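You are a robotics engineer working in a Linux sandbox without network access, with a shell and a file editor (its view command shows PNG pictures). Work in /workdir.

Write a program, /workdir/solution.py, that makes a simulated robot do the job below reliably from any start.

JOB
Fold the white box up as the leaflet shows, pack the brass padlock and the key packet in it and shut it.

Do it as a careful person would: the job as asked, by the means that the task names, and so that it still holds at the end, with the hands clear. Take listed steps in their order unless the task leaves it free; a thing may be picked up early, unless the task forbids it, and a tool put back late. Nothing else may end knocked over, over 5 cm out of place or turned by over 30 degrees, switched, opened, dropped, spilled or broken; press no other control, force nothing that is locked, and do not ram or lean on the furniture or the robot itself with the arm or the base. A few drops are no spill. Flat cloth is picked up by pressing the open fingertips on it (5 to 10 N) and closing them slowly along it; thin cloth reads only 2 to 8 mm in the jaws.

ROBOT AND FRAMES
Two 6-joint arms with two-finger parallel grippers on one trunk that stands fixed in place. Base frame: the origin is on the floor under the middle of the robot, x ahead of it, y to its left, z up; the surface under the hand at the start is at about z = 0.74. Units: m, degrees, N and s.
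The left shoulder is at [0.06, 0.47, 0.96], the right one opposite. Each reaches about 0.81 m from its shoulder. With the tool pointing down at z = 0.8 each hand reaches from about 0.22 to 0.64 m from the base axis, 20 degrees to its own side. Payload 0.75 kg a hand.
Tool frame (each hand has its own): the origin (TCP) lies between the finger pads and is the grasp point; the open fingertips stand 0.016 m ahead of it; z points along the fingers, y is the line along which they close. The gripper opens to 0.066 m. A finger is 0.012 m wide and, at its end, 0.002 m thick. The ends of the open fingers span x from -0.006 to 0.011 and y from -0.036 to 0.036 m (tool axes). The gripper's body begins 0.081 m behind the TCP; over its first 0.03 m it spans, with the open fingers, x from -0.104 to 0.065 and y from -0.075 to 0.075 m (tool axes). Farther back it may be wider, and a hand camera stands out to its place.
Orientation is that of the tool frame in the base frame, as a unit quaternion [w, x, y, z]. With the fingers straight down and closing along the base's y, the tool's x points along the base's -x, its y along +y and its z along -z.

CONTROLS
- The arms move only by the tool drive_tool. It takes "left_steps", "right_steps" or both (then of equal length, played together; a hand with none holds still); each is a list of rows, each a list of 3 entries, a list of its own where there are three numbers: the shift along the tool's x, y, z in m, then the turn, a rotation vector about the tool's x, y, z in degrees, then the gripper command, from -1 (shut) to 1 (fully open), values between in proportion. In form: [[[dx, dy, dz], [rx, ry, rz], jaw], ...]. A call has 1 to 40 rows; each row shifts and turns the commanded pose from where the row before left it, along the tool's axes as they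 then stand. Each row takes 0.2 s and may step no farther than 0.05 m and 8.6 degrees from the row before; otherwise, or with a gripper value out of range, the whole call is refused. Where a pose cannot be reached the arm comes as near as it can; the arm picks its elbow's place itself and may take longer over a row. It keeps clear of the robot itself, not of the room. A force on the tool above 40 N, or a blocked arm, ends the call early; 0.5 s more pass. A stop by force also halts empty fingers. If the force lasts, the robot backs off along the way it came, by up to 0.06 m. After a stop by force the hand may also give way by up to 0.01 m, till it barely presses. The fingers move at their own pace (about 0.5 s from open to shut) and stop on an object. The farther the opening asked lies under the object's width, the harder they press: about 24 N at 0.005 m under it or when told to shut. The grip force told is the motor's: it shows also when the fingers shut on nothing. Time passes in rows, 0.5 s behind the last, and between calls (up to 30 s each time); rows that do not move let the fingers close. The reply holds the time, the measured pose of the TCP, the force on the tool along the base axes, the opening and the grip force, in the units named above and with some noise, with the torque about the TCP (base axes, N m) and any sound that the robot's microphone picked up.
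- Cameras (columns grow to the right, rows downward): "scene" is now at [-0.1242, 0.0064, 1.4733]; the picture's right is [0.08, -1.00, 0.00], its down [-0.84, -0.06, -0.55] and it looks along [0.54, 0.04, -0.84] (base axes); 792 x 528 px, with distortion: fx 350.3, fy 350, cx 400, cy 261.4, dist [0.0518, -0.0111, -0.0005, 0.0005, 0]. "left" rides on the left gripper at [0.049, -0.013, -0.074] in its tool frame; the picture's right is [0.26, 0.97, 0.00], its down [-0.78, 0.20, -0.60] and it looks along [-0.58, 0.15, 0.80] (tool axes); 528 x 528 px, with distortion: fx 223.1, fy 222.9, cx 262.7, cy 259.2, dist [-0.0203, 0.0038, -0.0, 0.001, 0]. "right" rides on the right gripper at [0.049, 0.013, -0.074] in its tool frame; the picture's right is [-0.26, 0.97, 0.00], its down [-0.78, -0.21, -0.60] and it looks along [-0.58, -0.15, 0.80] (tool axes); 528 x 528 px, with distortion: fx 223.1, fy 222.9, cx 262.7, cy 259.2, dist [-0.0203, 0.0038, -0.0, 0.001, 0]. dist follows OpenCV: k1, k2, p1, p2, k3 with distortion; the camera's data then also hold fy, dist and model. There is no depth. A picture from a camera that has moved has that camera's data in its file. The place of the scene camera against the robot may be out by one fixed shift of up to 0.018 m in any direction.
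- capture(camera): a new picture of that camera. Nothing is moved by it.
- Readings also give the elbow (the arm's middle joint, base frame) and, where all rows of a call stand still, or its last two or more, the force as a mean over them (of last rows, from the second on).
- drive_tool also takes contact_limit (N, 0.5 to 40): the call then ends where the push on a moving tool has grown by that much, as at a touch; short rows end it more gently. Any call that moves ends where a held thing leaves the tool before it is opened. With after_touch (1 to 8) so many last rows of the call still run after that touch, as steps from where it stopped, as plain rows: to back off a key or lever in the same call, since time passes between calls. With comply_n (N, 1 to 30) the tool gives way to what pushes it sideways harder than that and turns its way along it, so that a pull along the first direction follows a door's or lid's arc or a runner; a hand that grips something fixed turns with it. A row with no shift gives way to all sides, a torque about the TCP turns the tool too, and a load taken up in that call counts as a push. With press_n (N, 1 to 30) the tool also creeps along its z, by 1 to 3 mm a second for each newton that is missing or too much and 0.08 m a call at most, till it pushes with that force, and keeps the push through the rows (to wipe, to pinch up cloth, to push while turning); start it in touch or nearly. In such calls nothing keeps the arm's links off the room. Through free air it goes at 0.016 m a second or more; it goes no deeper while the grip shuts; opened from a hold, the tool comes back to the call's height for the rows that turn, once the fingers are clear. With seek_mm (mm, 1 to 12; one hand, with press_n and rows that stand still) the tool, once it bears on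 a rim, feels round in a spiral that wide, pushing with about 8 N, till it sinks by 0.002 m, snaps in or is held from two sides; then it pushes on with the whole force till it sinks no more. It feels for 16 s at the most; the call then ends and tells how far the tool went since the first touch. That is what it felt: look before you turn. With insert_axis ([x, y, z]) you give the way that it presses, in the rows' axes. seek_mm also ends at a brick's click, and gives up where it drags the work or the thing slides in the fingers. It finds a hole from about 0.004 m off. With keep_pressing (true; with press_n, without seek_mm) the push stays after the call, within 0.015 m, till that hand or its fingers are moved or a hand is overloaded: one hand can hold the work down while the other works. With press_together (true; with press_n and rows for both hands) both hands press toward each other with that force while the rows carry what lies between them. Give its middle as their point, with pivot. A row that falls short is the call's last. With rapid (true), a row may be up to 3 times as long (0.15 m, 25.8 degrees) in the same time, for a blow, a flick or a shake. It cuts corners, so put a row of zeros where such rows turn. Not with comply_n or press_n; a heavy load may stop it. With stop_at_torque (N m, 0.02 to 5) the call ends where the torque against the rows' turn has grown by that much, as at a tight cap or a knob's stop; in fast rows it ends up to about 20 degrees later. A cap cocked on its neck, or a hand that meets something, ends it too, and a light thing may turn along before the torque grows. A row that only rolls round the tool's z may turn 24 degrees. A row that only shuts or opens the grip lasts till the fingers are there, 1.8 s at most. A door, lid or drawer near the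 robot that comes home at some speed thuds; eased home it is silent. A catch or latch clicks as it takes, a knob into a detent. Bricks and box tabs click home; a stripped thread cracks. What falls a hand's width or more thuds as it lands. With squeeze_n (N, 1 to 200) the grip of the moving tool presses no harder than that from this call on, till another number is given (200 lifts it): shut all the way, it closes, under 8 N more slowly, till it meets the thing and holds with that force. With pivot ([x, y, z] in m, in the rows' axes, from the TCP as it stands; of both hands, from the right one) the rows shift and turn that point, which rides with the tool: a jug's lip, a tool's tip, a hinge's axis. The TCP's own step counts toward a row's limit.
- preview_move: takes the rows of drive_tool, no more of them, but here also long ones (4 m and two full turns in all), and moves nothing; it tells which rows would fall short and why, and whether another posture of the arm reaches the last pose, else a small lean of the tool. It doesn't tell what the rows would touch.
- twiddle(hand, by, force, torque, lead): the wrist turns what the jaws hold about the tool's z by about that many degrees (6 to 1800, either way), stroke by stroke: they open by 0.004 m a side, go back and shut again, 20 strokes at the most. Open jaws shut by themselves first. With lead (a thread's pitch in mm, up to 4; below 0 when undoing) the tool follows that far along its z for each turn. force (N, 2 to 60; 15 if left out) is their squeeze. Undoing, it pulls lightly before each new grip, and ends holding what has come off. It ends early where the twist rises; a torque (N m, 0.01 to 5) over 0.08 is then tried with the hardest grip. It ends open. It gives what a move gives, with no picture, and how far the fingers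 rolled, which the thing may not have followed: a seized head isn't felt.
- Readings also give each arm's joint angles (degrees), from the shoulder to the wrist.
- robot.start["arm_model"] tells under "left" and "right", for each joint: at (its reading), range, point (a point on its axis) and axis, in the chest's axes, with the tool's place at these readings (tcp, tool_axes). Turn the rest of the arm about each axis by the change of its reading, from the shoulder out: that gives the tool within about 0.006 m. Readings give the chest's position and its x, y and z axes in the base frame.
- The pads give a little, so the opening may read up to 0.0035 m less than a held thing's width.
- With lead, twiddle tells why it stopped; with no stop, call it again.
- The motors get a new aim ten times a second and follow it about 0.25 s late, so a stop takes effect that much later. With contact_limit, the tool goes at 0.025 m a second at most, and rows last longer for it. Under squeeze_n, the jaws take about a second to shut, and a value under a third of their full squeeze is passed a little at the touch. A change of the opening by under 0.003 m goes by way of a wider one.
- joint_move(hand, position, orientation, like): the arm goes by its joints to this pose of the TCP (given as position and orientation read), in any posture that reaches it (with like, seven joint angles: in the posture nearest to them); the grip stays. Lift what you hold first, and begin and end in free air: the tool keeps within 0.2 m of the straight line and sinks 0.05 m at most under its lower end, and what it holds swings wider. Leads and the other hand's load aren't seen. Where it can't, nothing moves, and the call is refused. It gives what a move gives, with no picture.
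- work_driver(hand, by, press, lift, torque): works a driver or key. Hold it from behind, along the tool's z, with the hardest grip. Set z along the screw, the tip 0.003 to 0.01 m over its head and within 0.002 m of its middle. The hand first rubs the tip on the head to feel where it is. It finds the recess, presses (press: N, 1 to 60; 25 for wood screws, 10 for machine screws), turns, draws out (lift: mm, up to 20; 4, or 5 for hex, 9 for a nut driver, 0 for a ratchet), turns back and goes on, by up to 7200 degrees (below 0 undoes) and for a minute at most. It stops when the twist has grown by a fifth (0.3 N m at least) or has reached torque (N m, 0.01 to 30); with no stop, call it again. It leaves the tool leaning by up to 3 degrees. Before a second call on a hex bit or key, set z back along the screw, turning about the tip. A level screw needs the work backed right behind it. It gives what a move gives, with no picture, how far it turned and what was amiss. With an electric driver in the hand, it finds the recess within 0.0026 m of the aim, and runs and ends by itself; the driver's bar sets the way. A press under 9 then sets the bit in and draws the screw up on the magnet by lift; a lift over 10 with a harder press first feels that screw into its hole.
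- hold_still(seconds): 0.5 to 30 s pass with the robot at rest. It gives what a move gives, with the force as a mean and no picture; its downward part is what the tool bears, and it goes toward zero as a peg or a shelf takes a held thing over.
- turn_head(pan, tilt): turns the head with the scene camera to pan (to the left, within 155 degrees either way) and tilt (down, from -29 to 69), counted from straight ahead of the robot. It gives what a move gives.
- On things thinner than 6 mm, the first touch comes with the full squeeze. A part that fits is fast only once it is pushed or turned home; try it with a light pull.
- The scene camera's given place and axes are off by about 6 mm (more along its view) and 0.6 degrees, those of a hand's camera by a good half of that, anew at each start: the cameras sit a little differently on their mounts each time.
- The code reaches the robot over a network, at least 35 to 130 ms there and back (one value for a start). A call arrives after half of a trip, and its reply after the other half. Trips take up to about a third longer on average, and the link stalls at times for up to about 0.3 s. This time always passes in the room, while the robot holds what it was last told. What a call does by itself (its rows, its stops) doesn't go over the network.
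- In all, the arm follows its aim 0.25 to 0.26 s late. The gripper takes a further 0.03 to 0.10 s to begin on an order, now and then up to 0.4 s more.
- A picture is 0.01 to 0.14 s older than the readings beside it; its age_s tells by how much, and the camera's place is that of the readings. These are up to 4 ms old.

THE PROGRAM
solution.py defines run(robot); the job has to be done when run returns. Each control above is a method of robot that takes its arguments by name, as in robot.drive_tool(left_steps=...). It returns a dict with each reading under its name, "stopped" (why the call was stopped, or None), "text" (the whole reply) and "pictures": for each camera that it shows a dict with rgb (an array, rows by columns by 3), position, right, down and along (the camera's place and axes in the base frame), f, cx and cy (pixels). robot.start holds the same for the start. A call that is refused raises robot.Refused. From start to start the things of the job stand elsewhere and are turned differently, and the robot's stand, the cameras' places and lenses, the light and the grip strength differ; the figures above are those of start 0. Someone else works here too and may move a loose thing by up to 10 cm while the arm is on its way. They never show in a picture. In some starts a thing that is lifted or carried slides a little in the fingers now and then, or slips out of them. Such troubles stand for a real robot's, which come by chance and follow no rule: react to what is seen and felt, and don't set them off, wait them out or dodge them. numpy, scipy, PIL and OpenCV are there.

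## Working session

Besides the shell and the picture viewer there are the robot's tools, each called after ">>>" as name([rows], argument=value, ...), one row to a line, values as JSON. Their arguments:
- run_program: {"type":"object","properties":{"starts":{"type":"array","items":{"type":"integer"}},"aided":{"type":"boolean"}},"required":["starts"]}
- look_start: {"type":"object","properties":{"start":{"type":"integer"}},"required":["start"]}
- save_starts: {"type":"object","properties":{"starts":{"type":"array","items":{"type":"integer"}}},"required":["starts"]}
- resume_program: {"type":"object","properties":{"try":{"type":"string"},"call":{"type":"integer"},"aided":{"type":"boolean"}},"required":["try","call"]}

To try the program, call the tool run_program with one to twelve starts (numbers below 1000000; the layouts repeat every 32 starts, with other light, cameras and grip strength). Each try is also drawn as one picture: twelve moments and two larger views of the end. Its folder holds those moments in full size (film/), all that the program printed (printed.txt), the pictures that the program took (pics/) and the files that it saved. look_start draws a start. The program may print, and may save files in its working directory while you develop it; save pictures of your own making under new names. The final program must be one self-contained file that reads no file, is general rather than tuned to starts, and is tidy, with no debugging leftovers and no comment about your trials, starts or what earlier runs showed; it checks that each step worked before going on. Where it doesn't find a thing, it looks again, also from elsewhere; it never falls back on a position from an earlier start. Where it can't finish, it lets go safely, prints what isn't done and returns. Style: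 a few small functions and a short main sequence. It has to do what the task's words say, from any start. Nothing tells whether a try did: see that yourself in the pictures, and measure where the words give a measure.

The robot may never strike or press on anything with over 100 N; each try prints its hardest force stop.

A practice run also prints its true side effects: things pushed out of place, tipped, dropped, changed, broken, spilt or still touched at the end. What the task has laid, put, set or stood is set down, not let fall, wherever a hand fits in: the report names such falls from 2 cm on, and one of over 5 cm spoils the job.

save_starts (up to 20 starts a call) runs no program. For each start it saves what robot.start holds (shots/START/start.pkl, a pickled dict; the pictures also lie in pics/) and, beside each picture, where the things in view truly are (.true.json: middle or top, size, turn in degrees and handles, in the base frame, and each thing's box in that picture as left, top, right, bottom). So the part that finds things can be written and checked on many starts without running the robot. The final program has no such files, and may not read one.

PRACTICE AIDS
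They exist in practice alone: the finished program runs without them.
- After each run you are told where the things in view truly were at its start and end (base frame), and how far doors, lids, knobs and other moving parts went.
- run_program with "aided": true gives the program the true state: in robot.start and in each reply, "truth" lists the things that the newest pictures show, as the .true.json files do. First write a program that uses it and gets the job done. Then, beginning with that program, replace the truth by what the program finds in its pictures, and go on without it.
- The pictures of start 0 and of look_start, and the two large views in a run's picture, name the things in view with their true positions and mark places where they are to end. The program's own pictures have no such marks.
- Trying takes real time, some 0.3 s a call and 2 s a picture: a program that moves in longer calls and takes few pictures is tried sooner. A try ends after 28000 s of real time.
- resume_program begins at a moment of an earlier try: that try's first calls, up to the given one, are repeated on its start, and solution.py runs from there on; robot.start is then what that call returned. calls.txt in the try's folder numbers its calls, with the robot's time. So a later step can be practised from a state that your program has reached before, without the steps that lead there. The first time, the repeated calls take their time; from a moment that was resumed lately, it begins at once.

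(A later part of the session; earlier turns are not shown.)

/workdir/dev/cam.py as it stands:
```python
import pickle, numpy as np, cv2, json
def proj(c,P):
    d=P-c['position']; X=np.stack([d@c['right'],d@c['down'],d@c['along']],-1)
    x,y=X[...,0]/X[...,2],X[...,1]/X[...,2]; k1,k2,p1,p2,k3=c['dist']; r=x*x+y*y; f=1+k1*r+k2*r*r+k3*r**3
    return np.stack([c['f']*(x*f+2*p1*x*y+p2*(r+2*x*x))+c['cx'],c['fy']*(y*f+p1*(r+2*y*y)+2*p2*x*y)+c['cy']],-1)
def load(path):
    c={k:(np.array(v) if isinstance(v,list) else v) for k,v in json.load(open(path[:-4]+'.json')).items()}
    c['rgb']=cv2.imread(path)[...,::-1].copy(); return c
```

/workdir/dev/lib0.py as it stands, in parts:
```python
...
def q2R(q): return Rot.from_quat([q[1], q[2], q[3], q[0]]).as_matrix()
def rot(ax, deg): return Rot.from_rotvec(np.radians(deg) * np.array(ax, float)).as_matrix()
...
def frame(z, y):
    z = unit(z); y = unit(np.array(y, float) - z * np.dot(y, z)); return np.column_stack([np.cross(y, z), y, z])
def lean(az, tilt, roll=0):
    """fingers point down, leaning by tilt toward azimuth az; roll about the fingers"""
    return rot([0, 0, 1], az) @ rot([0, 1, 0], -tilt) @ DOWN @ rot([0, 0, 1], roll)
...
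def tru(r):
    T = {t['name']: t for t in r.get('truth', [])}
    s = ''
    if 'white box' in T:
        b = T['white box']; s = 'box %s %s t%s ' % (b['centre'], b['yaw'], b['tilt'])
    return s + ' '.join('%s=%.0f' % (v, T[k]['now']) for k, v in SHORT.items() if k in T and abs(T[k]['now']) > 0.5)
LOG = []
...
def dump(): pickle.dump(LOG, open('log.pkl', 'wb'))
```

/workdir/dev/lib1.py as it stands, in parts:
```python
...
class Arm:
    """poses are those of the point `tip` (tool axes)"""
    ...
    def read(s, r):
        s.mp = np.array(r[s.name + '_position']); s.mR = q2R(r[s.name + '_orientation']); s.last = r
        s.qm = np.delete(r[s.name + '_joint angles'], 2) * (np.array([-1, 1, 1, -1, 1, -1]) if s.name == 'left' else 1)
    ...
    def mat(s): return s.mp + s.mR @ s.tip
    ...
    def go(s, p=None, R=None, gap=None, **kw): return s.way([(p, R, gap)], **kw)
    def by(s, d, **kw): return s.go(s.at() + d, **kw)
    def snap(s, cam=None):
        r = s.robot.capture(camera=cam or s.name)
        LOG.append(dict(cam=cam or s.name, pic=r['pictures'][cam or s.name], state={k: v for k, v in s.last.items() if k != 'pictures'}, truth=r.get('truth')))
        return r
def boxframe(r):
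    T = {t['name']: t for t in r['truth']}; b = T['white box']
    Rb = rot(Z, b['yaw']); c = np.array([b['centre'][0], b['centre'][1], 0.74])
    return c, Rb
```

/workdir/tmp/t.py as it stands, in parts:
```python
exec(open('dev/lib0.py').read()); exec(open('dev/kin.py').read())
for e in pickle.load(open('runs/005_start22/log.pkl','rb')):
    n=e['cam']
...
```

>>> run_program(starts=[7], aided=true)

```text
start 7: the program ran to its end; ended at 39 s after 27 calls; force stops 0; side effects: pk box is still touched; picture: runs/011_start7/film.png
truly, at the start (base frame, m): white box middle [0.469, -0.047, 0.741], turned 177.0 degrees; brass padlock middle [0.374, 0.214, 0.748], turned 19.0 degrees; white box inside top [0.469, -0.049, 0.743], turned 177.0 degrees; key packet middle [0.435, 0.319, 0.748], turned -106.0 degrees; white box right side middle [0.357, -0.041, 0.741], turned to -0.0 degrees (shut 90.0, open 0.0); white box right front ear middle [0.362, 0.057, 0.741], turned to -0.0 degrees (shut 90.0, open 0.0); white box right back ear middle [0.351, -0.138, 0.741], turned to 0.0 degrees (shut 90.0, open 0.0); white box front wall middle [0.475, 0.051, 0.741], turned to -0.0 degrees (shut 90.0, open 0.0); white box back wall middle [0.464, -0.145, 0.741], turned to -0.0 degrees (shut 90.0, open 0.0); white box wall top middle [0.477, 0.081, 0.741], turned to -0.0 degrees (shut 90.0, open 0.0); white box right lid wing middle [0.356, -0.235, 0.741], turned to 0.0 degrees (shut 90.0, open 0.0); white box inner wall middle [0.479, 0.11, 0.741], turned to -0.0 degrees (shut 90.0, open 0.0); white box lid middle [0.458, -0.238, 0.741], turned to -0.0 degrees (shut 90.0, open 0.0); white box left side middle [0.582, -0.054, 0.741], turned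 to -0.0 degrees (shut 90.0, open 0.0); white box left front ear middle [0.588, 0.044, 0.741], turned to -0.0 degrees (shut 90.0, open 0.0); white box left back ear middle [0.577, -0.151, 0.741], turned to 0.0 degrees (shut 90.0, open 0.0)
truly, at the end (base frame, m): white box middle [0.476, -0.053, 0.741], turned 177.0 degrees; brass padlock middle [0.374, 0.214, 0.748], turned 19.0 degrees; white box inside top [0.476, -0.054, 0.743], turned 177.0 degrees; key packet middle [0.435, 0.319, 0.748], turned -106.0 degrees; white box front wall middle [0.481, 0.046, 0.741], turned to 0.0 degrees (shut 90.0, open 0.0); white box right side middle [0.363, -0.047, 0.742], turned to 0.7 degrees (shut 90.0, open 0.0); white box right back ear middle [0.358, -0.144, 0.742], turned to 0.0 degrees (shut 90.0, open 0.0); white box wall top middle [0.482, 0.075, 0.742], turned to -0.0 degrees (shut 90.0, open 0.0); white box left side middle [0.589, -0.058, 0.742], turned to 0.0 degrees (shut 90.0, open 0.0); white box left front ear middle [0.594, 0.039, 0.742], turned to 0.0 degrees (shut 90.0, open 0.0); white box inner wall middle [0.484, 0.105, 0.742], turned to -0.0 degrees (shut 90.0, open 0.0); white box right front ear middle [0.368, 0.051, 0.742], turned to 0.0 degrees (shut 90.0, open 0.0); white box back wall middle [0.471, -0.151, 0.741], turned to 0.0 degrees (shut 90.0, open 0.0); white box right lid wing middle [0.364, -0.242, 0.742], turned to 0.0 degrees (shut 90.0, open 0.0); white box left back ear middle [0.584, -0.156, 0.742], turned to 0.0 degrees (shut 90.0, open 0.0); white box lid middle [0.466, -0.244, 0.741], turned to -0.0 degrees (shut 90.0, open 0.0)
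truly, parts that move: white box right side turns from 90 (shut) to 0 (open) degrees: -0 at the start, -0 to 0.7 on the way, 0.7 at the end; white box right front ear turns from 90 (shut) to 0 (open) degrees: -0 at the start, -0 to -0 on the way, 0 at the end; white box right back ear turns from 90 (shut) to 0 (open) degrees: 0 at the start, 0 to 0 on the way, 0 at the end; white box front wall turns from 90 (shut) to 0 (open) degrees: -0 at the start, -0 to -0 on the way, 0 at the end; white box back wall turns from 90 (shut) to 0 (open) degrees: -0 at the start, -0 to -0 on the way, 0 at the end; white box wall top turns from 90 (shut) to 0 (open) degrees: -0 at the start, -0 to -0 on the way, -0 at the end; white box right lid wing turns from 90 (shut) to 0 (open) degrees: 0 at the start, 0 to 0 on the way, 0 at the end; white box inner wall turns from 90 (shut) to 0 (open) degrees: -0 at the start, -0 to -0 on the way, -0 at the end
l [491 -13 732] err [ 4.6 -2.6  9.8] [-8  9 13] box [0.473, -0.051, 0.741] 176.0 t0 
r [321 -70 741] err [-0.4 -2.2  0.3] [ -6 -12  10] box [0.474, -0.052, 0.741] 176.0 t0 
r [321 -70 739] err [-0.1 -1.8  2.4] [-6 -8 16] box [0.474, -0.052, 0.741] 176.0 t0 
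0.016
r [331 -71 740] err [-6.8  0.7  1.2] [ -9 -13  11] box [0.474, -0.052, 0.741] 176.0 t0 
r [335 -71 740] err [-8.7  2.2  1.4] [-10 -12   9] box [0.474, -0.052, 0.741] 176.0 t0 
r [339 -72 740] err [-9.8  3.5  1.3] [-10 -10   8] box [0.474, -0.052, 0.741] 176.0 t0 
r [342 -72 740] err [-12.    4.6   1.3] [-10 -10   9] box [0.474, -0.052, 0.741] 176.0 t0 
r [342 -72 743] err [-11.5   4.6  -2. ] [-2  3 -5] box [0.475, -0.052, 0.741] 176.0 t0 
r [342 -72 745] err [-11.    3.1  -4.1] [ 0  7 -9] box [0.475, -0.052, 0.741] 177.0 t0 
r [342 -72 748] err [-8.5  1.7 -3.3] [ 2  7 -7] box [0.476, -0.053, 0.741] 177.0 t0 R=1
r [344 -72 756] err [-2.6 -1.2 -2.9] [ 1  0 -8] box [0.476, -0.053, 0.741] 177.0 t0 R=1
r [347 -72 762] err [-2.4 -1.5 -2.6] [ 0  1 -7] box [0.476, -0.053, 0.741] 177.0 t0 R=1
r [352 -73 769] err [-2.7 -1.2 -2.1] [ 2  2 -8] box [0.476, -0.053, 0.741] 177.0 t0 R=1
r [322 -73 769] err [-0.   0.5 -1.8] [ 5 12 -6] box [0.476, -0.053, 0.741] 177.0 t0 R=1
r [322 -73 769] err [-0.1  0.2 -1.8] [ 5 10 -6] box [0.476, -0.053, 0.741] 177.0 t0 R=1
```

```bash
cd /workdir; ls runs/011*/pics/*right.png; python3 -c "
import cv2,glob,numpy as np
fs=sorted(glob.glob('runs/011*/pics/*right.png'))[1:]
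ims=[cv2.resize(cv2.rotate(cv2.imread(f),cv2.ROTATE_180)[240:400,170:330],None,fx=4,fy=4,interpolation=cv2.INTER_CUBIC) for f in fs[:2]]
cv2.imwrite('tmp/a.png',(255*(np.hstack(ims)/255.)**0.6).astype(np.uint8))"
```

```text
runs/011_start7/pics/000_right.png
runs/011_start7/pics/022_right.png
runs/011_start7/pics/030_right.png
runs/011_start7/pics/033_right.png
```

View /workdir/tmp/a.png

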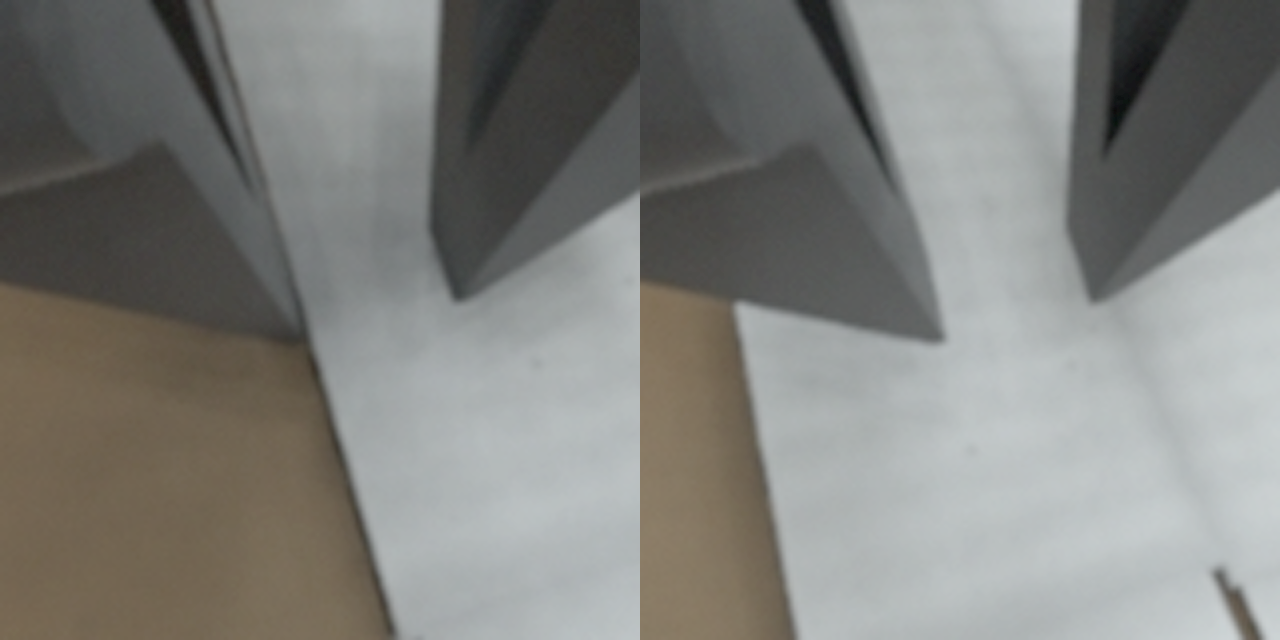

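```bash
cd /workdir; sed -i "s/'%s=%.0f' % (v, T\[k\]\['now'\]) for k, v in SHORT.items() if k in T and abs(T\[k\]\['now'\]) > 0.5/'%s=%.1f' % (v, T[k]['now']) for k, v in SHORT.items() if k in T and abs(T[k]['now']) > 0.35/" dev/lib0.py; cat > dev/e3.py <<'EOF'
def run(robot):
    L, R = Arm(robot, 'left'), Arm(robot, 'right')
    c, Rb = boxframe(robot.start)
    B = lambda x, y, z: c + Rb @ np.array([x, y, z]) / 1000
    L.go([0.35, 0.25, 0.95], lean(-50, 30), 0, quiet=True)
    R.go([0.3, -0.3, 0.95], lean(0, 0), 0, quiet=True)
    R.snap('scene')
    L.go(B(-20, -25, 40), quiet=True)
    for z in (10, 0, -14): r = L.go(B(-20, -25, z), step=0.004, quiet=z > -6)
    for tilt in (20, 35, 10):
        print('tilt', tilt)
        c, Rb = boxframe(r)
        gap = 0.03
        R.tip = np.array([0.002, gap / 2, 0.016])
        Rr = frame(rot(Y, -tilt) @ -Z, Rb[:, 0])
        R.go(B(150, 30, 40), Rr, gap, quiet=True)
        for z in (15, 4, 1, -1): r = R.go(B(150, 30, z), step=0.004, quiet=z > 0)
        z0 = (R.mat()[2] - 0.74) * 1000
        for x in (140, 132, 126, 122): R.go(B(x, 30, z0), step=0.002)
        for z in (1, 2, 3, 4, 6, 8, 12, 16):
            r = R.go(B(122, 30, z0 + z), step=0.0005)
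        R.snap()
        if 'R=' in tru(r) and float(tru(r).split('R=')[1].split()[0]) > 5: break
        r = R.by([-0.03, 0, 0.01], quiet=True)
    dump()
EOF
cat dev/lib0.py dev/kin.py dev/lib1.py dev/e3.py > solution.py
```

```text
(no output)
```

>>> run_program(starts=[7], aided=true)

```text
start 7: the program ran to its end; ended at 95 s after 64 calls; force stops 0; side effects: pk box is still touched; picture: runs/012_start7/film.png
truly, at the start (base frame, m): white box middle [0.469, -0.047, 0.741], turned 177.0 degrees; brass padlock middle [0.374, 0.214, 0.748], turned 19.0 degrees; white box inside top [0.469, -0.049, 0.743], turned 177.0 degrees; key packet middle [0.435, 0.319, 0.748], turned -106.0 degrees; white box right side middle [0.357, -0.041, 0.741], turned to -0.0 degrees (shut 90.0, open 0.0); white box right front ear middle [0.362, 0.057, 0.741], turned to -0.0 degrees (shut 90.0, open 0.0); white box right back ear middle [0.351, -0.138, 0.741], turned to 0.0 degrees (shut 90.0, open 0.0); white box front wall middle [0.475, 0.051, 0.741], turned to -0.0 degrees (shut 90.0, open 0.0); white box back wall middle [0.464, -0.145, 0.741], turned to -0.0 degrees (shut 90.0, open 0.0); white box wall top middle [0.477, 0.081, 0.741], turned to -0.0 degrees (shut 90.0, open 0.0); white box right lid wing middle [0.356, -0.235, 0.741], turned to 0.0 degrees (shut 90.0, open 0.0); white box inner wall middle [0.479, 0.11, 0.741], turned to -0.0 degrees (shut 90.0, open 0.0); white box lid middle [0.458, -0.238, 0.741], turned to -0.0 degrees (shut 90.0, open 0.0); white box left side middle [0.582, -0.054, 0.741], turned to -0.0 degrees (shut 90.0, open 0.0); white box left front ear middle [0.588, 0.044, 0.741], turned to -0.0 degrees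 (shut 90.0, open 0.0); white box left back ear middle [0.577, -0.151, 0.741], turned to 0.0 degrees (shut 90.0, open 0.0)
truly, at the end (base frame, m): white box middle [0.492, -0.049, 0.741], turned -180.0 degrees; brass padlock middle [0.374, 0.214, 0.748], turned 19.0 degrees; white box inside top [0.492, -0.05, 0.743], turned -180.0 degrees; key packet middle [0.435, 0.319, 0.748], turned -106.0 degrees; white box right side middle [0.379, -0.049, 0.741], turned to 0.0 degrees (shut 90.0, open 0.0); white box front wall middle [0.492, 0.05, 0.741], turned to 0.0 degrees (shut 90.0, open 0.0); white box right back ear middle [0.38, -0.147, 0.742], turned to 0.1 degrees (shut 90.0, open 0.0); white box wall top middle [0.491, 0.079, 0.742], turned to -0.0 degrees (shut 90.0, open 0.0); white box left side middle [0.605, -0.048, 0.742], turned to 0.1 degrees (shut 90.0, open 0.0); white box left front ear middle [0.605, 0.05, 0.742], turned to 0.0 degrees (shut 90.0, open 0.0); white box inner wall middle [0.491, 0.109, 0.742], turned to -0.0 degrees (shut 90.0, open 0.0); white box back wall middle [0.493, -0.147, 0.741], turned to 0.0 degrees (shut 90.0, open 0.0); white box right front ear middle [0.379, 0.048, 0.742], turned to 0.0 degrees (shut 90.0, open 0.0); white box left back ear middle [0.606, -0.146, 0.742], turned to 0.1 degrees (shut 90.0, open 0.0); white box right lid wing middle [0.391, -0.244, 0.742], turned to 0.0 degrees (shut 90.0, open 0.0); white box lid middle [0.493, -0.24, 0.741], turned to -0.0 degrees (shut 90.0, open 0.0)
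truly, parts that move: white box right side turns from 90 (shut) to 0 (open) degrees: -0 at the start, -0 to 7.4 on the way, 0 at the end; white box right front ear turns from 90 (shut) to 0 (open) degrees: -0 at the start, -0 to -0 on the way, 0 at the end; white box right back ear turns from 90 (shut) to 0 (open) degrees: 0 at the start, 0 to 0.2 on the way, 0.1 at the end; white box front wall turns from 90 (shut) to 0 (open) degrees: -0 at the start, -0 to 0.1 on the way, 0 at the end; white box back wall turns from 90 (shut) to 0 (open) degrees: -0 at the start, -0 to -0 on the way, 0 at the end; white box wall top turns from 90 (shut) to 0 (open) degrees: -0 at the start, -0 to -0 on the way, -0 at the end; white box right lid wing turns from 90 (shut) to 0 (open) degrees: 0 at the start, 0 to 0 on the way, 0 at the end; white box inner wall turns from 90 (shut) to 0 (open) degrees: -0 at the start, -0 to -0 on the way, -0 at the end
] [ 0  0 -6] box [0.481, -0.053, 0.741] 177.0 t0 R=0.5
r [351 -75 757] err [-0.1 -3.8 -3.6] [ 0  1 -8] box [0.481, -0.053, 0.741] 177.0 t0 R=0.5
tilt 35
r [330 -75 739] err [1.  1.6 2.8] [-5 -9  9] box [0.481, -0.053, 0.741] 177.0 t0 R=0.5
r [340 -76 742] err [-6.9  5.2  0. ] [-7 -9  6] box [0.481, -0.053, 0.741] 177.0 t0 R=0.5
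r [348 -76 742] err [-13.7  10.3   0.4] [-10  -7   6] box [0.481, -0.053, 0.741] 177.0 t0 
r [354 -76 742] err [-16.8  12.6   0.5] [-10  -9   9] box [0.483, -0.052, 0.741] 178.0 t0 R=0.4
r [358 -77 742] err [-17.4  13.1   0.3] [-11  -7   8] box [0.486, -0.052, 0.741] 180.0 t0 
r [358 -77 743] err [-16.   11.4  -0.5] [-5  3 -4] box [0.487, -0.052, 0.741] -180.0 t0 
r [358 -77 744] err [-15.9  10.8  -1.3] [-2  9 -7] box [0.488, -0.052, 0.741] -180.0 t0 
r [358 -77 745] err [-15.2   9.2  -2.6] [-1 10 -8] box [0.488, -0.052, 0.741] -180.0 t0 
r [358 -77 746] err [-15.    8.1  -3.6] [-1 12 -8] box [0.488, -0.052, 0.741] -179.0 t0 
r [358 -77 748] err [-14.7   5.   -5.3] [-2  7 -8] box [0.488, -0.052, 0.741] -179.0 t0 
r [358 -77 750] err [ 0.4 -5.  -3.7] [ 2  5 -8] box [0.488, -0.052, 0.741] -179.0 t0 
r [358 -77 754] err [ 1.1 -4.7 -2.8] [ 4  6 -8] box [0.488, -0.052, 0.741] -179.0 t0 
r [358 -77 758] err [ 1.1 -4.4 -1.8] [ 5  7 -9] box [0.488, -0.052, 0.741] -179.0 t0 
tilt 10
r [339 -85 739] err [ 1.  -1.2  1.1] [-1  0  7] box [0.488, -0.052, 0.741] -179.0 t0 
r [349 -84 740] err [-0.7 -0.3  0.3] [-6 -9  4] box [0.488, -0.052, 0.741] -179.0 t0 
r [357 -84 740] err [-8.2  0.9 -0.3] [-9 -9  6] box [0.488, -0.052, 0.741] -179.0 t0 
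r [363 -84 740] err [-13.2   0.9  -0.5] [-14 -15   8] box [0.488, -0.052, 0.741] -179.0 t0 
r [367 -84 740] err [-16.1   2.3  -0.5] [-16 -16  10] box [0.489, -0.051, 0.741] -179.0 t0 
r [367 -84 741] err [-15.1   4.1  -1.4] [-5 -1 -1] box [0.491, -0.049, 0.741] -180.0 t0 
r [367 -84 742] err [-15.1   4.1  -1.9] [-8 -4 -6] box [0.491, -0.049, 0.741] -180.0 t0 R=0.5
r [367 -84 743] err [-15.    3.9  -2.4] [-7 -3 -6] box [0.491, -0.049, 0.741] -180.0 t0 R=0.9
r [367 -84 744] err [-14.2   4.8  -2.9] [ 0  7 -5] box [0.492, -0.049, 0.741] -180.0 t0 R=1.7
r [367 -84 746] err [-14.1   5.2  -4.2] [-2  3 -9] box [0.492, -0.049, 0.741] -180.0 t0 R=2.3
r [367 -84 748] err [-14.   5.  -5.] [-2  5 -9] box [0.492, -0.049, 0.741] -180.0 t0 R=3.5
r [367 -84 752] err [-13.9   4.8  -5.3] [ -2   3 -10] box [0.492, -0.049, 0.741] -180.0 t0 R=7.4
r [367 -84 756] err [-0.5 -2.4 -1.5] [ 3  1 -6] box [0.492, -0.049, 0.741] -180.0 t0
```

```bash
cd /workdir; cat > tmp/fit.py <<'EOF'
import sys,glob; sys.path.insert(0,'dev')
from cam import *
from scipy.spatial.transform import Rotation as Rot
from scipy.optimize import least_squares
from scipy.ndimage import map_coordinates, gaussian_filter
np.set_printoptions(suppress=True,precision=1,linewidth=200)
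def rot(ax, deg): return Rot.from_rotvec(np.radians(deg) * np.array(ax, float)).as_matrix()
# half outline, x>0, counter-clockwise (card on the left)
HALF=[[(0,-183),(32,-183)],[(32,-186),(64,-186)],[(64,-183),(84,-183)],[(84,-183),(84,-131.5)],
 [(88.5,-127),(128,-127)],[(128,-127),(138,-107)],[(138,-107),(138,-70)],[(139.7,-68),(139.7,68)],[(138,70),(138,107)],[(138,107),(128,127)],[(128,127),(88.5,127)],
 [(86,128),(105,143)],[(105,143),(118,162)],[(118,162),(124,180)],[(124,180),(124,226)],[(124,226),(84,244)],[(78,259),(66,301.5)],[(66,301.5),(0,301.5)],
 [(66,-67),(30,-67)],[(30,-63),(66,-63)],[(86.5,-124),(86.5,-72)],[(88.5,-72),(88.5,-124)],[(86.5,72),(86.5,124)],[(88.5,124),(88.5,72)]]
HALF[18]=[(66,-67),(30,-67)];HALF[19]=[(30,-63),(66,-63)]
def samples(H,step=4):
    P,N,I=[],[],[]
    for i,(a,b) in enumerate(H):
        a,b=np.array(a,float),np.array(b,float); L=np.linalg.norm(b-a); d=(b-a)/L; n=np.array([d[1],-d[0]])
        for t in np.linspace(2,L-2,max(2,int(L/step))):
            for s in (1,-1): P.append((a+d*t)*[s,1]); N.append(n*[s,1]); I.append(i)
    return np.array(P),np.array(N),np.array(I)
def moved(c,x,piv):
    R=Rot.from_rotvec(x[3:]).as_matrix(); d=dict(c)
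    d['position']=piv+R@(c['position']-piv)+x[:3]
    for k in ('right','down','along'): d[k]=R@c[k]
    return d
def fit(c,W,NW,ranges=(25,18,12,8,5,3,3)):
    g=np.log(gaussian_filter(c['rgb'][...,2].astype(float),0.7)+20); lin=gaussian_filter(c['rgb'][...,2].astype(float),0.7)
    mx=c['rgb'].max(2); dark=cv2.dilate(cv2.morphologyEx((mx<0.38*np.percentile(mx,90)).astype(np.uint8),cv2.MORPH_OPEN,np.ones((7,7))),np.ones((9,9)))
    x=np.zeros(6); piv=c['position']
    for rg in ranges:
        d=moved(c,x,piv); uv=proj(d,W); T=np.cross(NW,[0,0,1]); t=proj(d,W+T*1e-4)-uv; n=np.c_[t[:,1],-t[:,0]]; n*=np.sign(((proj(d,W+NW*1e-4)-uv)*n).sum(1))[:,None]; n/=np.linalg.norm(n,axis=1)[:,None]
        s=np.arange(-rg,rg+.1,0.25); q=uv[:,None]+s[None,:,None]*n[:,None]
        f=lambda im,q: map_coordinates(im,[q[...,1],q[...,0]],order=1,mode='nearest')
        gr=f(lin,q-0.5*n[:,None])-f(lin,q+0.5*n[:,None]); k=gr.argmax(1); e=q[np.arange(len(q)),k]
        ok=(gr.max(1)>10)&(f(dark.astype(float),e)==0)&(uv>4).all(1)&(uv[:,0]<c['rgb'].shape[1]-5)&(uv[:,1]<c['rgb'].shape[0]-5)&((W-d['position'])@d['along']>0.03)&(k>0)&(k<len(s)-1)
        fun=lambda x: np.r_[((proj(moved(c,x,piv),W[ok])-e[ok])*n[ok]).sum(1),x[:3]/0.02,x[3:]/0.1]
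        x=least_squares(fun,x,loss='cauchy',f_scale=max(0.5,rg/5)).x
    d=moved(c,x,piv); r=((e-proj(d,W))*n).sum(1); sc=((proj(d,W+NW*1e-3)-proj(d,W))*n).sum(1)
    return d,x,ok,r,r/sc
def boxpose(T):
    T={t['name']:t for t in T}; b=T['white box']; yaw=b['yaw']
    for n1,n2 in [('white box lid','white box inner wall'),('white box lid','white box front wall')]:
        if n1 in T and n2 in T:
            d=np.array(T[n1]['centre'][:2])-np.array(T[n2]['centre'][:2]); yaw=np.degrees(np.arctan2(d[1],d[0]))-90; break
    return np.array(b['centre'][:2]+[0.743]),rot([0,0,1],yaw)
if __name__=='__main__':
    P,N,I=samples(HALF); items=[]
    for e in pickle.load(open('runs/005_start22/log.pkl','rb'))[1:]: items.append((e['pic'],boxpose(e['truth']),e))
    items=[it for k,it in enumerate(items) if k in (0,1,2,3,4,5,9,10,11)]
    for s in range(32):
        T=json.load(open(f'shots/{s}/pics/000_scene.true.json'))['things']+json.load(open(f'shots/{s}/pics/000_right.true.json'))['things']
        items.append((load(f'shots/{s}/pics/000_right.png'),boxpose(T),None))
    stack=[];res=[]
    for c,(o,Rb),e in items:
        W=o+np.c_[P/1000,0*I]@Rb.T; NW=np.c_[N,0*I]@Rb.T
        d,x,ok,r,mm=fit(c,W,NW); good=ok&(abs(r)<2)
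        s=''
        if e: 
            tcp=np.array(e['state'][e['cam']+'_position']); s=(e['cam'],(c['position']+Rot.from_rotvec(x[3:]).apply(tcp-c['position'])+x[:3]-tcp)*1000)
        print(good.sum(),round(np.median(abs(r[ok])),2),x[:3]*1000,np.degrees(x[3:]),s)
        if np.median(abs(r[ok]))<0.6 and good.sum()>150:
            A,B=np.meshgrid(np.arange(-0.195,0.31,0.0003),np.arange(0.15,-0.15,-0.0003))
            uv=proj(d,o+np.stack([B,A,0*A],-1)@Rb.T).astype(np.float32)
            im=cv2.remap(c['rgb'][...,::-1].copy(),uv[...,0],uv[...,1],cv2.INTER_CUBIC).astype(np.float32)
            mx=im.max(2); bad=cv2.dilate(cv2.morphologyEx((mx<0.38*np.percentile(mx,90)).astype(np.uint8),cv2.MORPH_OPEN,np.ones((25,25))),np.ones((25,25)))
            w=(1-bad)/np.linalg.norm(o+np.stack([B,A,0*A],-1)@Rb.T-d['position'],axis=-1)**6
            im*=200/np.percentile(mx,90)
            if not stack: stack=[0,0]
            stack[0]=stack[0]+im*w[...,None]; stack[1]=stack[1]+w
            res.append((I[good],mm[good]))
    I2=np.concatenate([a for a,b in res]); M=np.concatenate([b for a,b in res])
    for i,h in enumerate(HALF): print(h,(I2==i).sum(),np.median(M[I2==i]).round(2))
    a=stack[0]+stack[0][::-1]; w=stack[1]+stack[1][::-1]; im=(a/(w[...,None]+1e-9)).clip(0,255).astype(np.uint8)[:520]
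    for y in range(-180,310,20): cv2.line(im,(int((y+195)/0.3),510),(int((y+195)/0.3),520),(255,0,0)); cv2.putText(im,str(y),(int((y+195)/0.3)-12,505),0,0.4,(255,0,0))
    for x in range(20,150,20): cv2.line(im,(0,int((150-x)/0.3)),(10,int((150-x)/0.3)),(255,0,0)); cv2.putText(im,str(x),(12,int((150-x)/0.3)+4),0,0.4,(255,0,0))
    cv2.imwrite('tmp/a.png',im)
EOF
python3 tmp/fit.py
```

```text
193 0.35 [-11.8   2.6  -3.1] [ 0.8 -3.2 -0.3] ('right', array([-7.7,  3.3, -0.2]))
139 0.28 [-6.8  3.4  0.4] [-0.2 -1.9  0.6] ('right', array([-4.6,  3.6,  1.7]))
121 0.25 [-9.7  5.   0.9] [-0.4 -3.1  0.2] ('right', array([-5.2,  4.7,  2.5]))
164 0.43 [-11.5   4.5  -0.8] [ 0.5 -2.5  0.9] ('right', array([-9.3,  5.9,  1.7]))
104 0.28 [-10.1   4.6  -1.5] [ 1.  -2.3  0.5] ('right', array([-7.8,  6.2,  1.2]))
145 0.23 [-10.3   3.2   0.9] [-0.1 -2.6  0.3] ('right', array([-7.1,  3.1,  1.4]))
187 0.48 [5.3 1.1 2.2] [-1.9  2.4  3.9] ('left', array([3.8, 1.6, 1.2]))
93 0.42 [-2.1  0.3  2.3] [-1.9  1.7  4.8] ('left', array([-2.3,  1.4,  1.8]))
170 0.29 [2.9 0.4 1.5] [-1.7  2.4  4.1] ('left', array([ 3.1, -1. ,  2.4]))
370 0.29 [  3.4 -17.8   3. ] [-0.2  2.8 -0. ] 
385 0.31 [-0.6  0.2  5.7] [ 3.6  2.  -2.5] 
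378 0.3 [-2.3 -7.1  1.1] [ 1.8  0.8 -2.2] 
381 0.27 [-2.4  9.1 -0.7] [ 2.4 -1.  -1.6] 
288 0.45 [ 4.3  4.5 -4.3] [-1.1 -1.1  1. ] 
294 0.51 [ 3.1  6.8 -6.2] [-1.9 -0.8 -2.3] 
351 0.27 [3.2 0.1 1.5] [-1.2  0.6 -2.5] 
386 0.46 [ 6.7 -8.   3.4] [ 0.2  2.3 -1.6] 
368 0.49 [ 9.8 -6.9  2.8] [-0.   3.3 -1.7] 
441 0.27 [-6.   1.1 -4.7] [ 0.5 -2.5  0.9] 
413 0.29 [-2.9  7.1 -3.4] [ 2.2 -0.8  1.5] 
338 0.49 [ 2.7 -5.   4. ] [2.9 2.4 1.2] 
373 0.46 [-0.7 -4.5 10.7] [1.4 2.3 0.6] 
373 0.45 [ 5.2 -9.9 -6.6] [ 1.7 -0.3  1.5] 
366 0.48 [-7.3  1.4  5.1] [ 1.6 -0.  -2.4] 
366 0.29 [ 1.6 -0.8 12.1] [2.5 2.7 0. ] 
355 0.28 [-5.3 -2.7  6.7] [ 2.1 -0.2  2.3] 
363 0.28 [-5.6 -1.2  2.3] [ 4.5  2.1 -1.5] 
341 0.27 [-1.3  6.  -7.8] [ 0.1 -1.5 -3.6] 
342 0.49 [ 5.9  1.8 -1.4] [ 0.3  0.4 -3. ] 
379 0.27 [ 0.8  4.4 -3.6] [-0.9 -1.8 -0.2] 
387 0.27 [ 1.7  0.2 -5.1] [-3.7 -3.8  4.2] 
387 0.46 [-8.1  8.1 -0.9] [ 0.5 -3.  -0.7] 
369 0.28 [-1.5  2.   6. ] [ 4.6  1.  -4.3] 
322 0.5 [ 2.7  3.2 -2.2] [-0.7 -1.   0. ] 
338 0.28 [ 1.3 -7.9 -5.9] [-1.4  1.1  2.3] 
361 0.32 [-7.   4.1  0.2] [ 1.  -2.1  2.1] 
368 0.31 [-8.6 -2.3 -2.4] [ 0.5 -3.   0. ] 
377 0.26 [2.9 2.5 1.8] [-1.5 -0.3 -0.8] 
244 0.26 [ 1.7  1.1 -6. ] [-1.1 -3.  -0.1] 
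363 0.28 [-3.6  2.4  2.8] [1.7 0.5 0.9] 
386 0.27 [-6.7  5.8 -3.7] [ 1.7 -2.4 -1.2] 
[(0, -183), (32, -183)] 378 -0.01
[(32, -186), (64, -186)] 358 -0.25
[(64, -183), (84, -183)] 173 -0.34
[(84, -183), (84, -131.5)] 430 -1.12
[(88.5, -127), (128, -127)] 383 1.07
[(128, -127), (138, -107)] 210 0.22
[(138, -107), (138, -70)] 392 -0.27
[(139.7, -68), (139.7, 68)] 1824 -0.24
[(138, 70), (138, 107)] 548 -0.58
[(138, 107), (128, 127)] 295 -0.05
[(128, 127), (88.5, 127)] 556 0.81
[(86, 128), (105, 143)] 357 -0.38
[(105, 143), (118, 162)] 295 -0.02
[(118, 162), (124, 180)] 209 0.91
[(124, 180), (124, 226)] 308 2.32
[(124, 226), (84, 244)] 46 3.66
[(78, 259), (66, 301.5)] 534 -0.74
[(66, 301.5), (0, 301.5)] 714 0.02
[(66, -67), (30, -67)] 581 -0.4
[(30, -63), (66, -63)] 581 -0.03
[(86.5, -124), (86.5, -72)] 708 0.68
[(88.5, -72), (88.5, -124)] 662 -1.9
[(86.5, 72), (86.5, 124)] 864 -0.43
[(88.5, 124), (88.5, 72)] 861 -1.39
```

View /workdir/tmp/a.png

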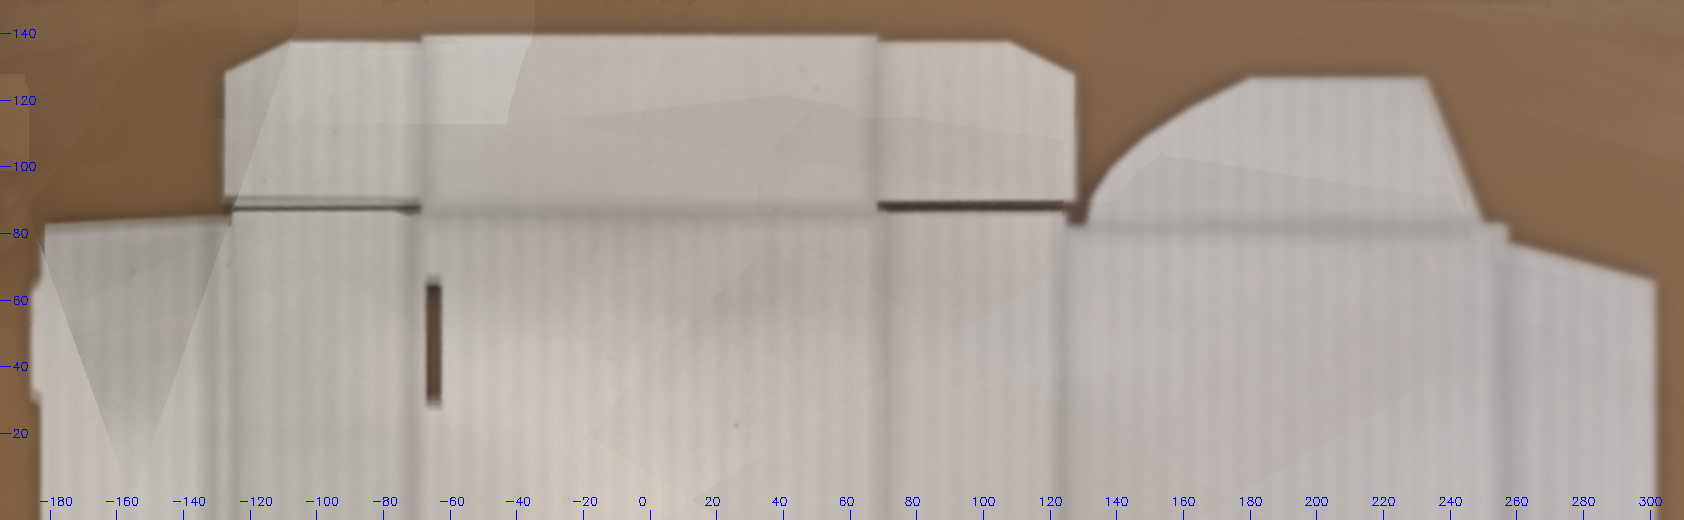

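```bash
cd /workdir; cat > tmp/t.py <<'EOF'
import sys; sys.path.insert(0,'dev')
from cam import *
exec(open('dev/lib0.py').read())
ims=[]
for s in range(32):
    d=pickle.load(open(f'shots/{s}/start.pkl','rb'))
    for n in ('left','right'):
        c=d['pictures'][n]; R=q2R(d[n+'_orientation']); p=np.array(d[n+'_position'])
        if s<5: print(s,n,(R.T@(c['position']-p)*1000).round(1),(R.T@c['along']).round(3),(R.T@c['right']).round(3),c['f'],c['cx'],c['cy'],c['dist'],d[n+'_opening'])
        if s in (7,22) and n=='right':
            im=c['rgb'][...,::-1].copy(); im=(255*(im/255.)**0.6).astype(np.uint8)
            im=cv2.resize(im[150:350,110:440],None,fx=3,fy=3,interpolation=cv2.INTER_CUBIC)
            for x in (-0.006,0.0,0.006,0.011):
                for y in (-0.033,0.033):
                    u=proj(c,p+R@np.array([x,y,0.016])); cv2.circle(im,tuple(((u-[110,150]+.5)*3-.5).round().astype(int).tolist()),2,(0,0,255),-1)
            ims.append(im)
cv2.imwrite('tmp/a.png',np.vstack(ims))
EOF
python3 tmp/t.py
```

```text
0 left [ 49.1 -13.9 -74.5] [-0.576  0.152  0.803] [ 0.254  0.967 -0.001] 223.1 262.7 259.2 [-0.0203  0.0038 -0.      0.001   0.    ] 0.0661
0 right [ 47.5  13.4 -73.1] [-0.577 -0.156  0.802] [-0.258  0.966  0.002] 223.1 262.7 259.2 [-0.0203  0.0038 -0.      0.001   0.    ] 0.0662
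1 left [ 48.5 -13.6 -74.4] [-0.575  0.154  0.804] [ 0.256  0.967 -0.002] 223.1 262.7 259.2 [-0.0203  0.0038 -0.      0.001   0.    ] 0.0659
1 right [ 48.4  13.3 -73.5] [-0.576 -0.151  0.803] [-0.256  0.967 -0.001] 223.1 262.7 259.2 [-0.0203  0.0038 -0.      0.001   0.    ] 0.0659
2 left [ 48.4 -13.6 -74.6] [-0.577  0.153  0.803] [ 0.256  0.967 -0.001] 223.1 262.7 259.2 [-0.0203  0.0038 -0.      0.001   0.    ] 0.066
2 right [ 48.1  13.7 -73.5] [-0.576 -0.153  0.803] [-0.256  0.967  0.001] 223.1 262.7 259.2 [-0.0203  0.0038 -0.      0.001   0.    ] 0.0662
3 left [ 48.4 -12.  -74.3] [-0.577  0.152  0.802] [0.256 0.967 0.001] 223.1 262.7 259.2 [-0.0203  0.0038 -0.      0.001   0.    ] 0.0659
3 right [ 49.1  11.9 -73.2] [-0.577 -0.155  0.802] [-0.257  0.966  0.002] 223.1 262.7 259.2 [-0.0203  0.0038 -0.      0.001   0.    ] 0.0663
4 left [ 48.7 -12.2 -74.4] [-0.576  0.155  0.803] [ 0.256  0.967 -0.002] 223.1 262.7 259.2 [-0.0203  0.0038 -0.      0.001   0.    ] 0.0662
4 right [ 48.9  12.2 -73.4] [-0.577 -0.152  0.802] [-0.257  0.967 -0.002] 223.1 262.7 259.2 [-0.0203  0.0038 -0.      0.001   0.    ] 0.0659
```

View /workdir/tmp/a.png

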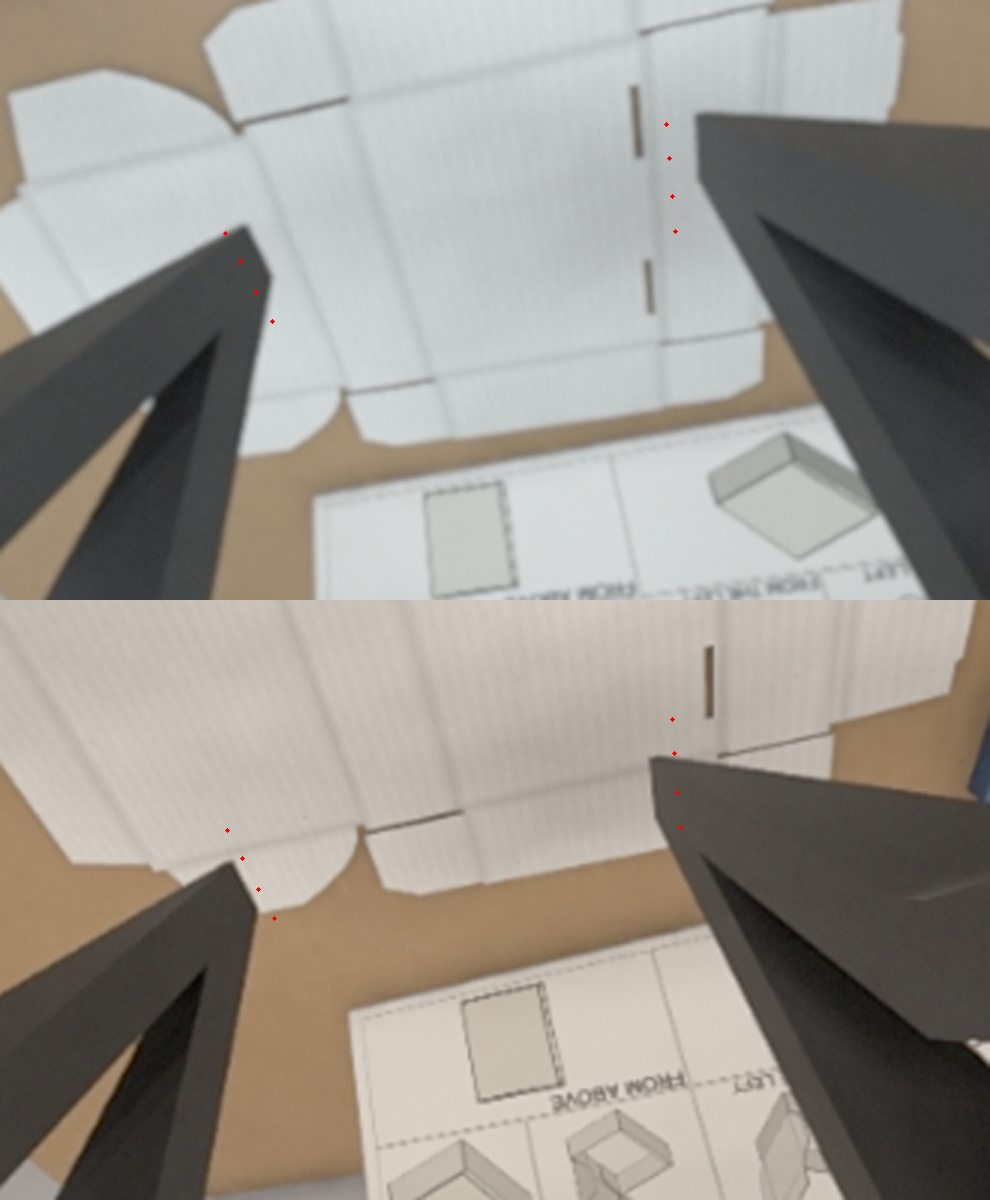

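```bash
cd /workdir; cat > tmp/fing.py <<'EOF'
import sys; sys.path.insert(0,'dev')
from cam import *
exec(open('dev/lib0.py').read())
from scipy.optimize import least_squares
from scipy.ndimage import map_coordinates, gaussian_filter
def edges(m,g):
    xa,xb,ze,ya,dxa,dxb,dyb,dya,tb=m; out=[]
    for s in (1,-1):
        A=np.array([xa,s*(g+ya),ze]);B=np.array([xb,s*(g+ya),ze]);A2=A+[dxa,s*dya,-25];B1=B+[0,s*tb,0];B2=B1+[dxb,s*dyb,-20]
        for a,b,n in ((A2,A,12),(A,B,8),(B1,B2,12)):
            t=np.linspace(.15,.85,n)[:,None]; out.append((a+(b-a)*t,np.tile((b-a)*s,(n,1))))
    return np.vstack([o[0] for o in out])/1000,np.vstack([o[1] for o in out])/1e6
m=np.array([-5.,6,16,0,0,12,6,0,0.5])
cams=[]
for s in range(32):
    d=pickle.load(open(f'shots/{s}/start.pkl','rb'))
    for n in ('left','right'):
        c=dict(d['pictures'][n]); R=q2R(d[n+'_orientation']); p=np.array(d[n+'_position'])
        c['position']=R.T@(c['position']-p)
        for k in ('right','down','along'): c[k]=R.T@c[k]
        c['n']=n; c['g']=33.; c['lin']=gaussian_filter(c['rgb'].astype(float).mean(2),0.7); cams.append(c)
for n in ('left','right'): print(n,[np.mean([c[k] for c in cams if c['n']==n],0).round(4) for k in ('position','right','down','along')],np.std([c['position'] for c in cams if c['n']==n],0))
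xs=np.zeros((64,3))
f=lambda im,q: map_coordinates(im,[q[...,1],q[...,0]],order=1,mode='nearest')
for rg in (16,12,8,5,3,3):
    obs=[]
    for c,x in zip(cams,xs):
        P,T=edges(m,c['g']); uv=proj(c,P+x/1000); t=proj(c,P+T+x/1000)-uv; n=np.c_[-t[:,1],t[:,0]]; n/=np.linalg.norm(n,axis=1)[:,None]
        if f(c['lin'],uv+18*n).mean()<f(c['lin'],uv-18*n).mean(): n=-n
        s=np.arange(-rg,rg+.1,0.25); q=uv[:,None]+s[None,:,None]*n[:,None]
        gr=(f(c['lin'],q+0.5*n[:,None])-f(c['lin'],q-0.5*n[:,None]))*(f(c['lin'],q-3*n[:,None])<60); k=gr.argmax(1)
        obs.append((q[np.arange(len(q)),k],n,gr.max(1)>6))
    def fun(v):
        P,_=edges(v[:9],33.)
        return np.concatenate([np.r_[((proj(c,P+x/1000)-e)*n).sum(1)*ok,x/8] for c,x,(e,n,ok) in zip(cams,v[9:].reshape(-1,3),obs)]+[(v[:9]-m)/50])
    sp=np.zeros((64*67+9,9+192),bool); sp[:,:9]=1
    for i in range(64): sp[i*67:(i+1)*67,9+3*i:12+3*i]=1
    r=least_squares(fun,np.r_[m,xs.ravel()],loss='cauchy',f_scale=max(.5,rg/5),jac_sparsity=sp,max_nfev=40); m=r.x[:9]; xs=r.x[9:].reshape(-1,3)
    print(rg,m.round(2),np.median(abs(r.fun)).round(2),xs.mean(0).round(2),xs.std(0).round(2))
print(xs[::2].mean(0),xs[1::2].mean(0)); print(xs[[14,15,44,45]].round(1))
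EOF
python3 tmp/fing.py
```

```text
left [array([ 0.0484, -0.013 , -0.0745]), array([ 0.2562,  0.9666, -0.    ]), array([-0.7759,  0.2056, -0.5964]), array([-0.5764,  0.1528,  0.8027])] [0.00056051 0.00071824 0.00016887]
right [array([ 0.0486,  0.0131, -0.0734]), array([-0.2563,  0.9666,  0.0008]), array([-0.776 , -0.2053, -0.5963]), array([-0.5762, -0.1535,  0.8027])] [0.00060951 0.00056917 0.00023689]
16 [-2.77  9.2  15.66  0.1  -3.5   4.58  7.2   0.59  0.61] 1.08 [ 0.02  0.04 -0.02] [1.81 1.89 0.78]
12 [-1.75  9.32 15.53 -0.19 -4.44  4.23  7.43  0.7   0.47] 0.61 [ 0.01  0.02 -0.02] [1.97 1.97 0.9 ]
8 [-1.38  9.19 15.34 -0.28 -4.92  4.26  7.69  0.84  0.84] 0.51 [ 0.01  0.01 -0.02] [2.05 1.99 1.  ]
5 [-1.25  9.06 15.31 -0.31 -5.4   4.21  7.89  1.03  1.32] 0.4 [ 0.01  0.01 -0.02] [2.1  2.   1.12]
3 [-1.05  9.06 15.1  -0.39 -5.96  4.17  8.07  1.21  1.65] 0.31 [ 0.02  0.01 -0.02] [2.12 1.99 1.24]
3 [-0.53  9.13 14.43 -0.61 -7.53  4.09  8.33  1.83  2.35] 0.24 [ 0.02  0.02 -0.03] [2.22 2.   1.7 ]
[-0.27064821 -0.30630122 -0.23085388] [0.32014465 0.35579202 0.17120178]
[[ 3.7 -1.7 -0.7]
 [ 2.9  3.8 -0.3]
 [-0.7 -4.1 -0.7]
 [-3.3 -2.1  0.9]]
```

```bash
cd /workdir; python3 - <<'EOF'
s=open('tmp/fing.py').read()
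s=s.replace("for rg in (16,12,8,5,3,3):","for rg in (16,12,8,5,3,3,2,2):")
a=s.index("    sp=np.zeros"); b=s.index("    print(rg")
s=s[:a]+'''    v=np.r_[m,xs.ravel()]
    for it in range(3):
        r0=fun(v); J=np.zeros((len(r0),len(v)))
        for j in range(9): J[:,j]=(fun(v+1e-3*np.eye(len(v))[j])-r0)/1e-3
        for j in range(3):
            w=v.copy(); w[9+j::3]+=1e-3; d=(fun(w)-r0)/1e-3
            for i in range(64): J[i*67:(i+1)*67,9+3*i+j]=d[i*67:(i+1)*67]
        W=1/np.sqrt(1+(r0/max(.6,rg/5))**2); v=v-np.linalg.lstsq(J*W[:,None],r0*W,rcond=None)[0]
    m=v[:9]; xs=v[9:].reshape(-1,3)
    class r: fun=r0
'''+s[b:]
open('tmp/fing.py','w').write(s)
EOF
python3 tmp/fing.py | tail -9
```

```text
3 [  1.25  -4.3    7.3   -1.9   -8.92  21.93   5.28   2.41 -16.28] 0.0 [-0.29  0.03  0.04] [2.84 2.33 1.43]
3 [  1.1  -23.01   5.2   -2.05  -9.01  49.61  22.4    2.47 -29.1 ] 0.0 [-0.26  0.04  0.06] [2.84 2.35 1.46]
2 [  0.96 -38.15   3.17  -2.14  -9.04  78.63  41.65   2.48 -39.48] 0.0 [-0.25  0.04  0.1 ] [2.81 2.39 1.55]
2 [ -0.41 -38.26   2.85  -1.5   -8.85  89.23  49.85   2.41 -41.31] 0.0 [-0.25  0.04  0.01] [2.84 2.33 0.89]
[-0.39839397 -1.0273889  -0.04139116] [-0.09996159  1.10955243  0.05642945]
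[[ 3.5 -2.3  0.2]
 [ 2.9  4.2  1.2]
 [-0.8 -4.5 -0.5]
 [-4.2 -1.6  0.3]]
```

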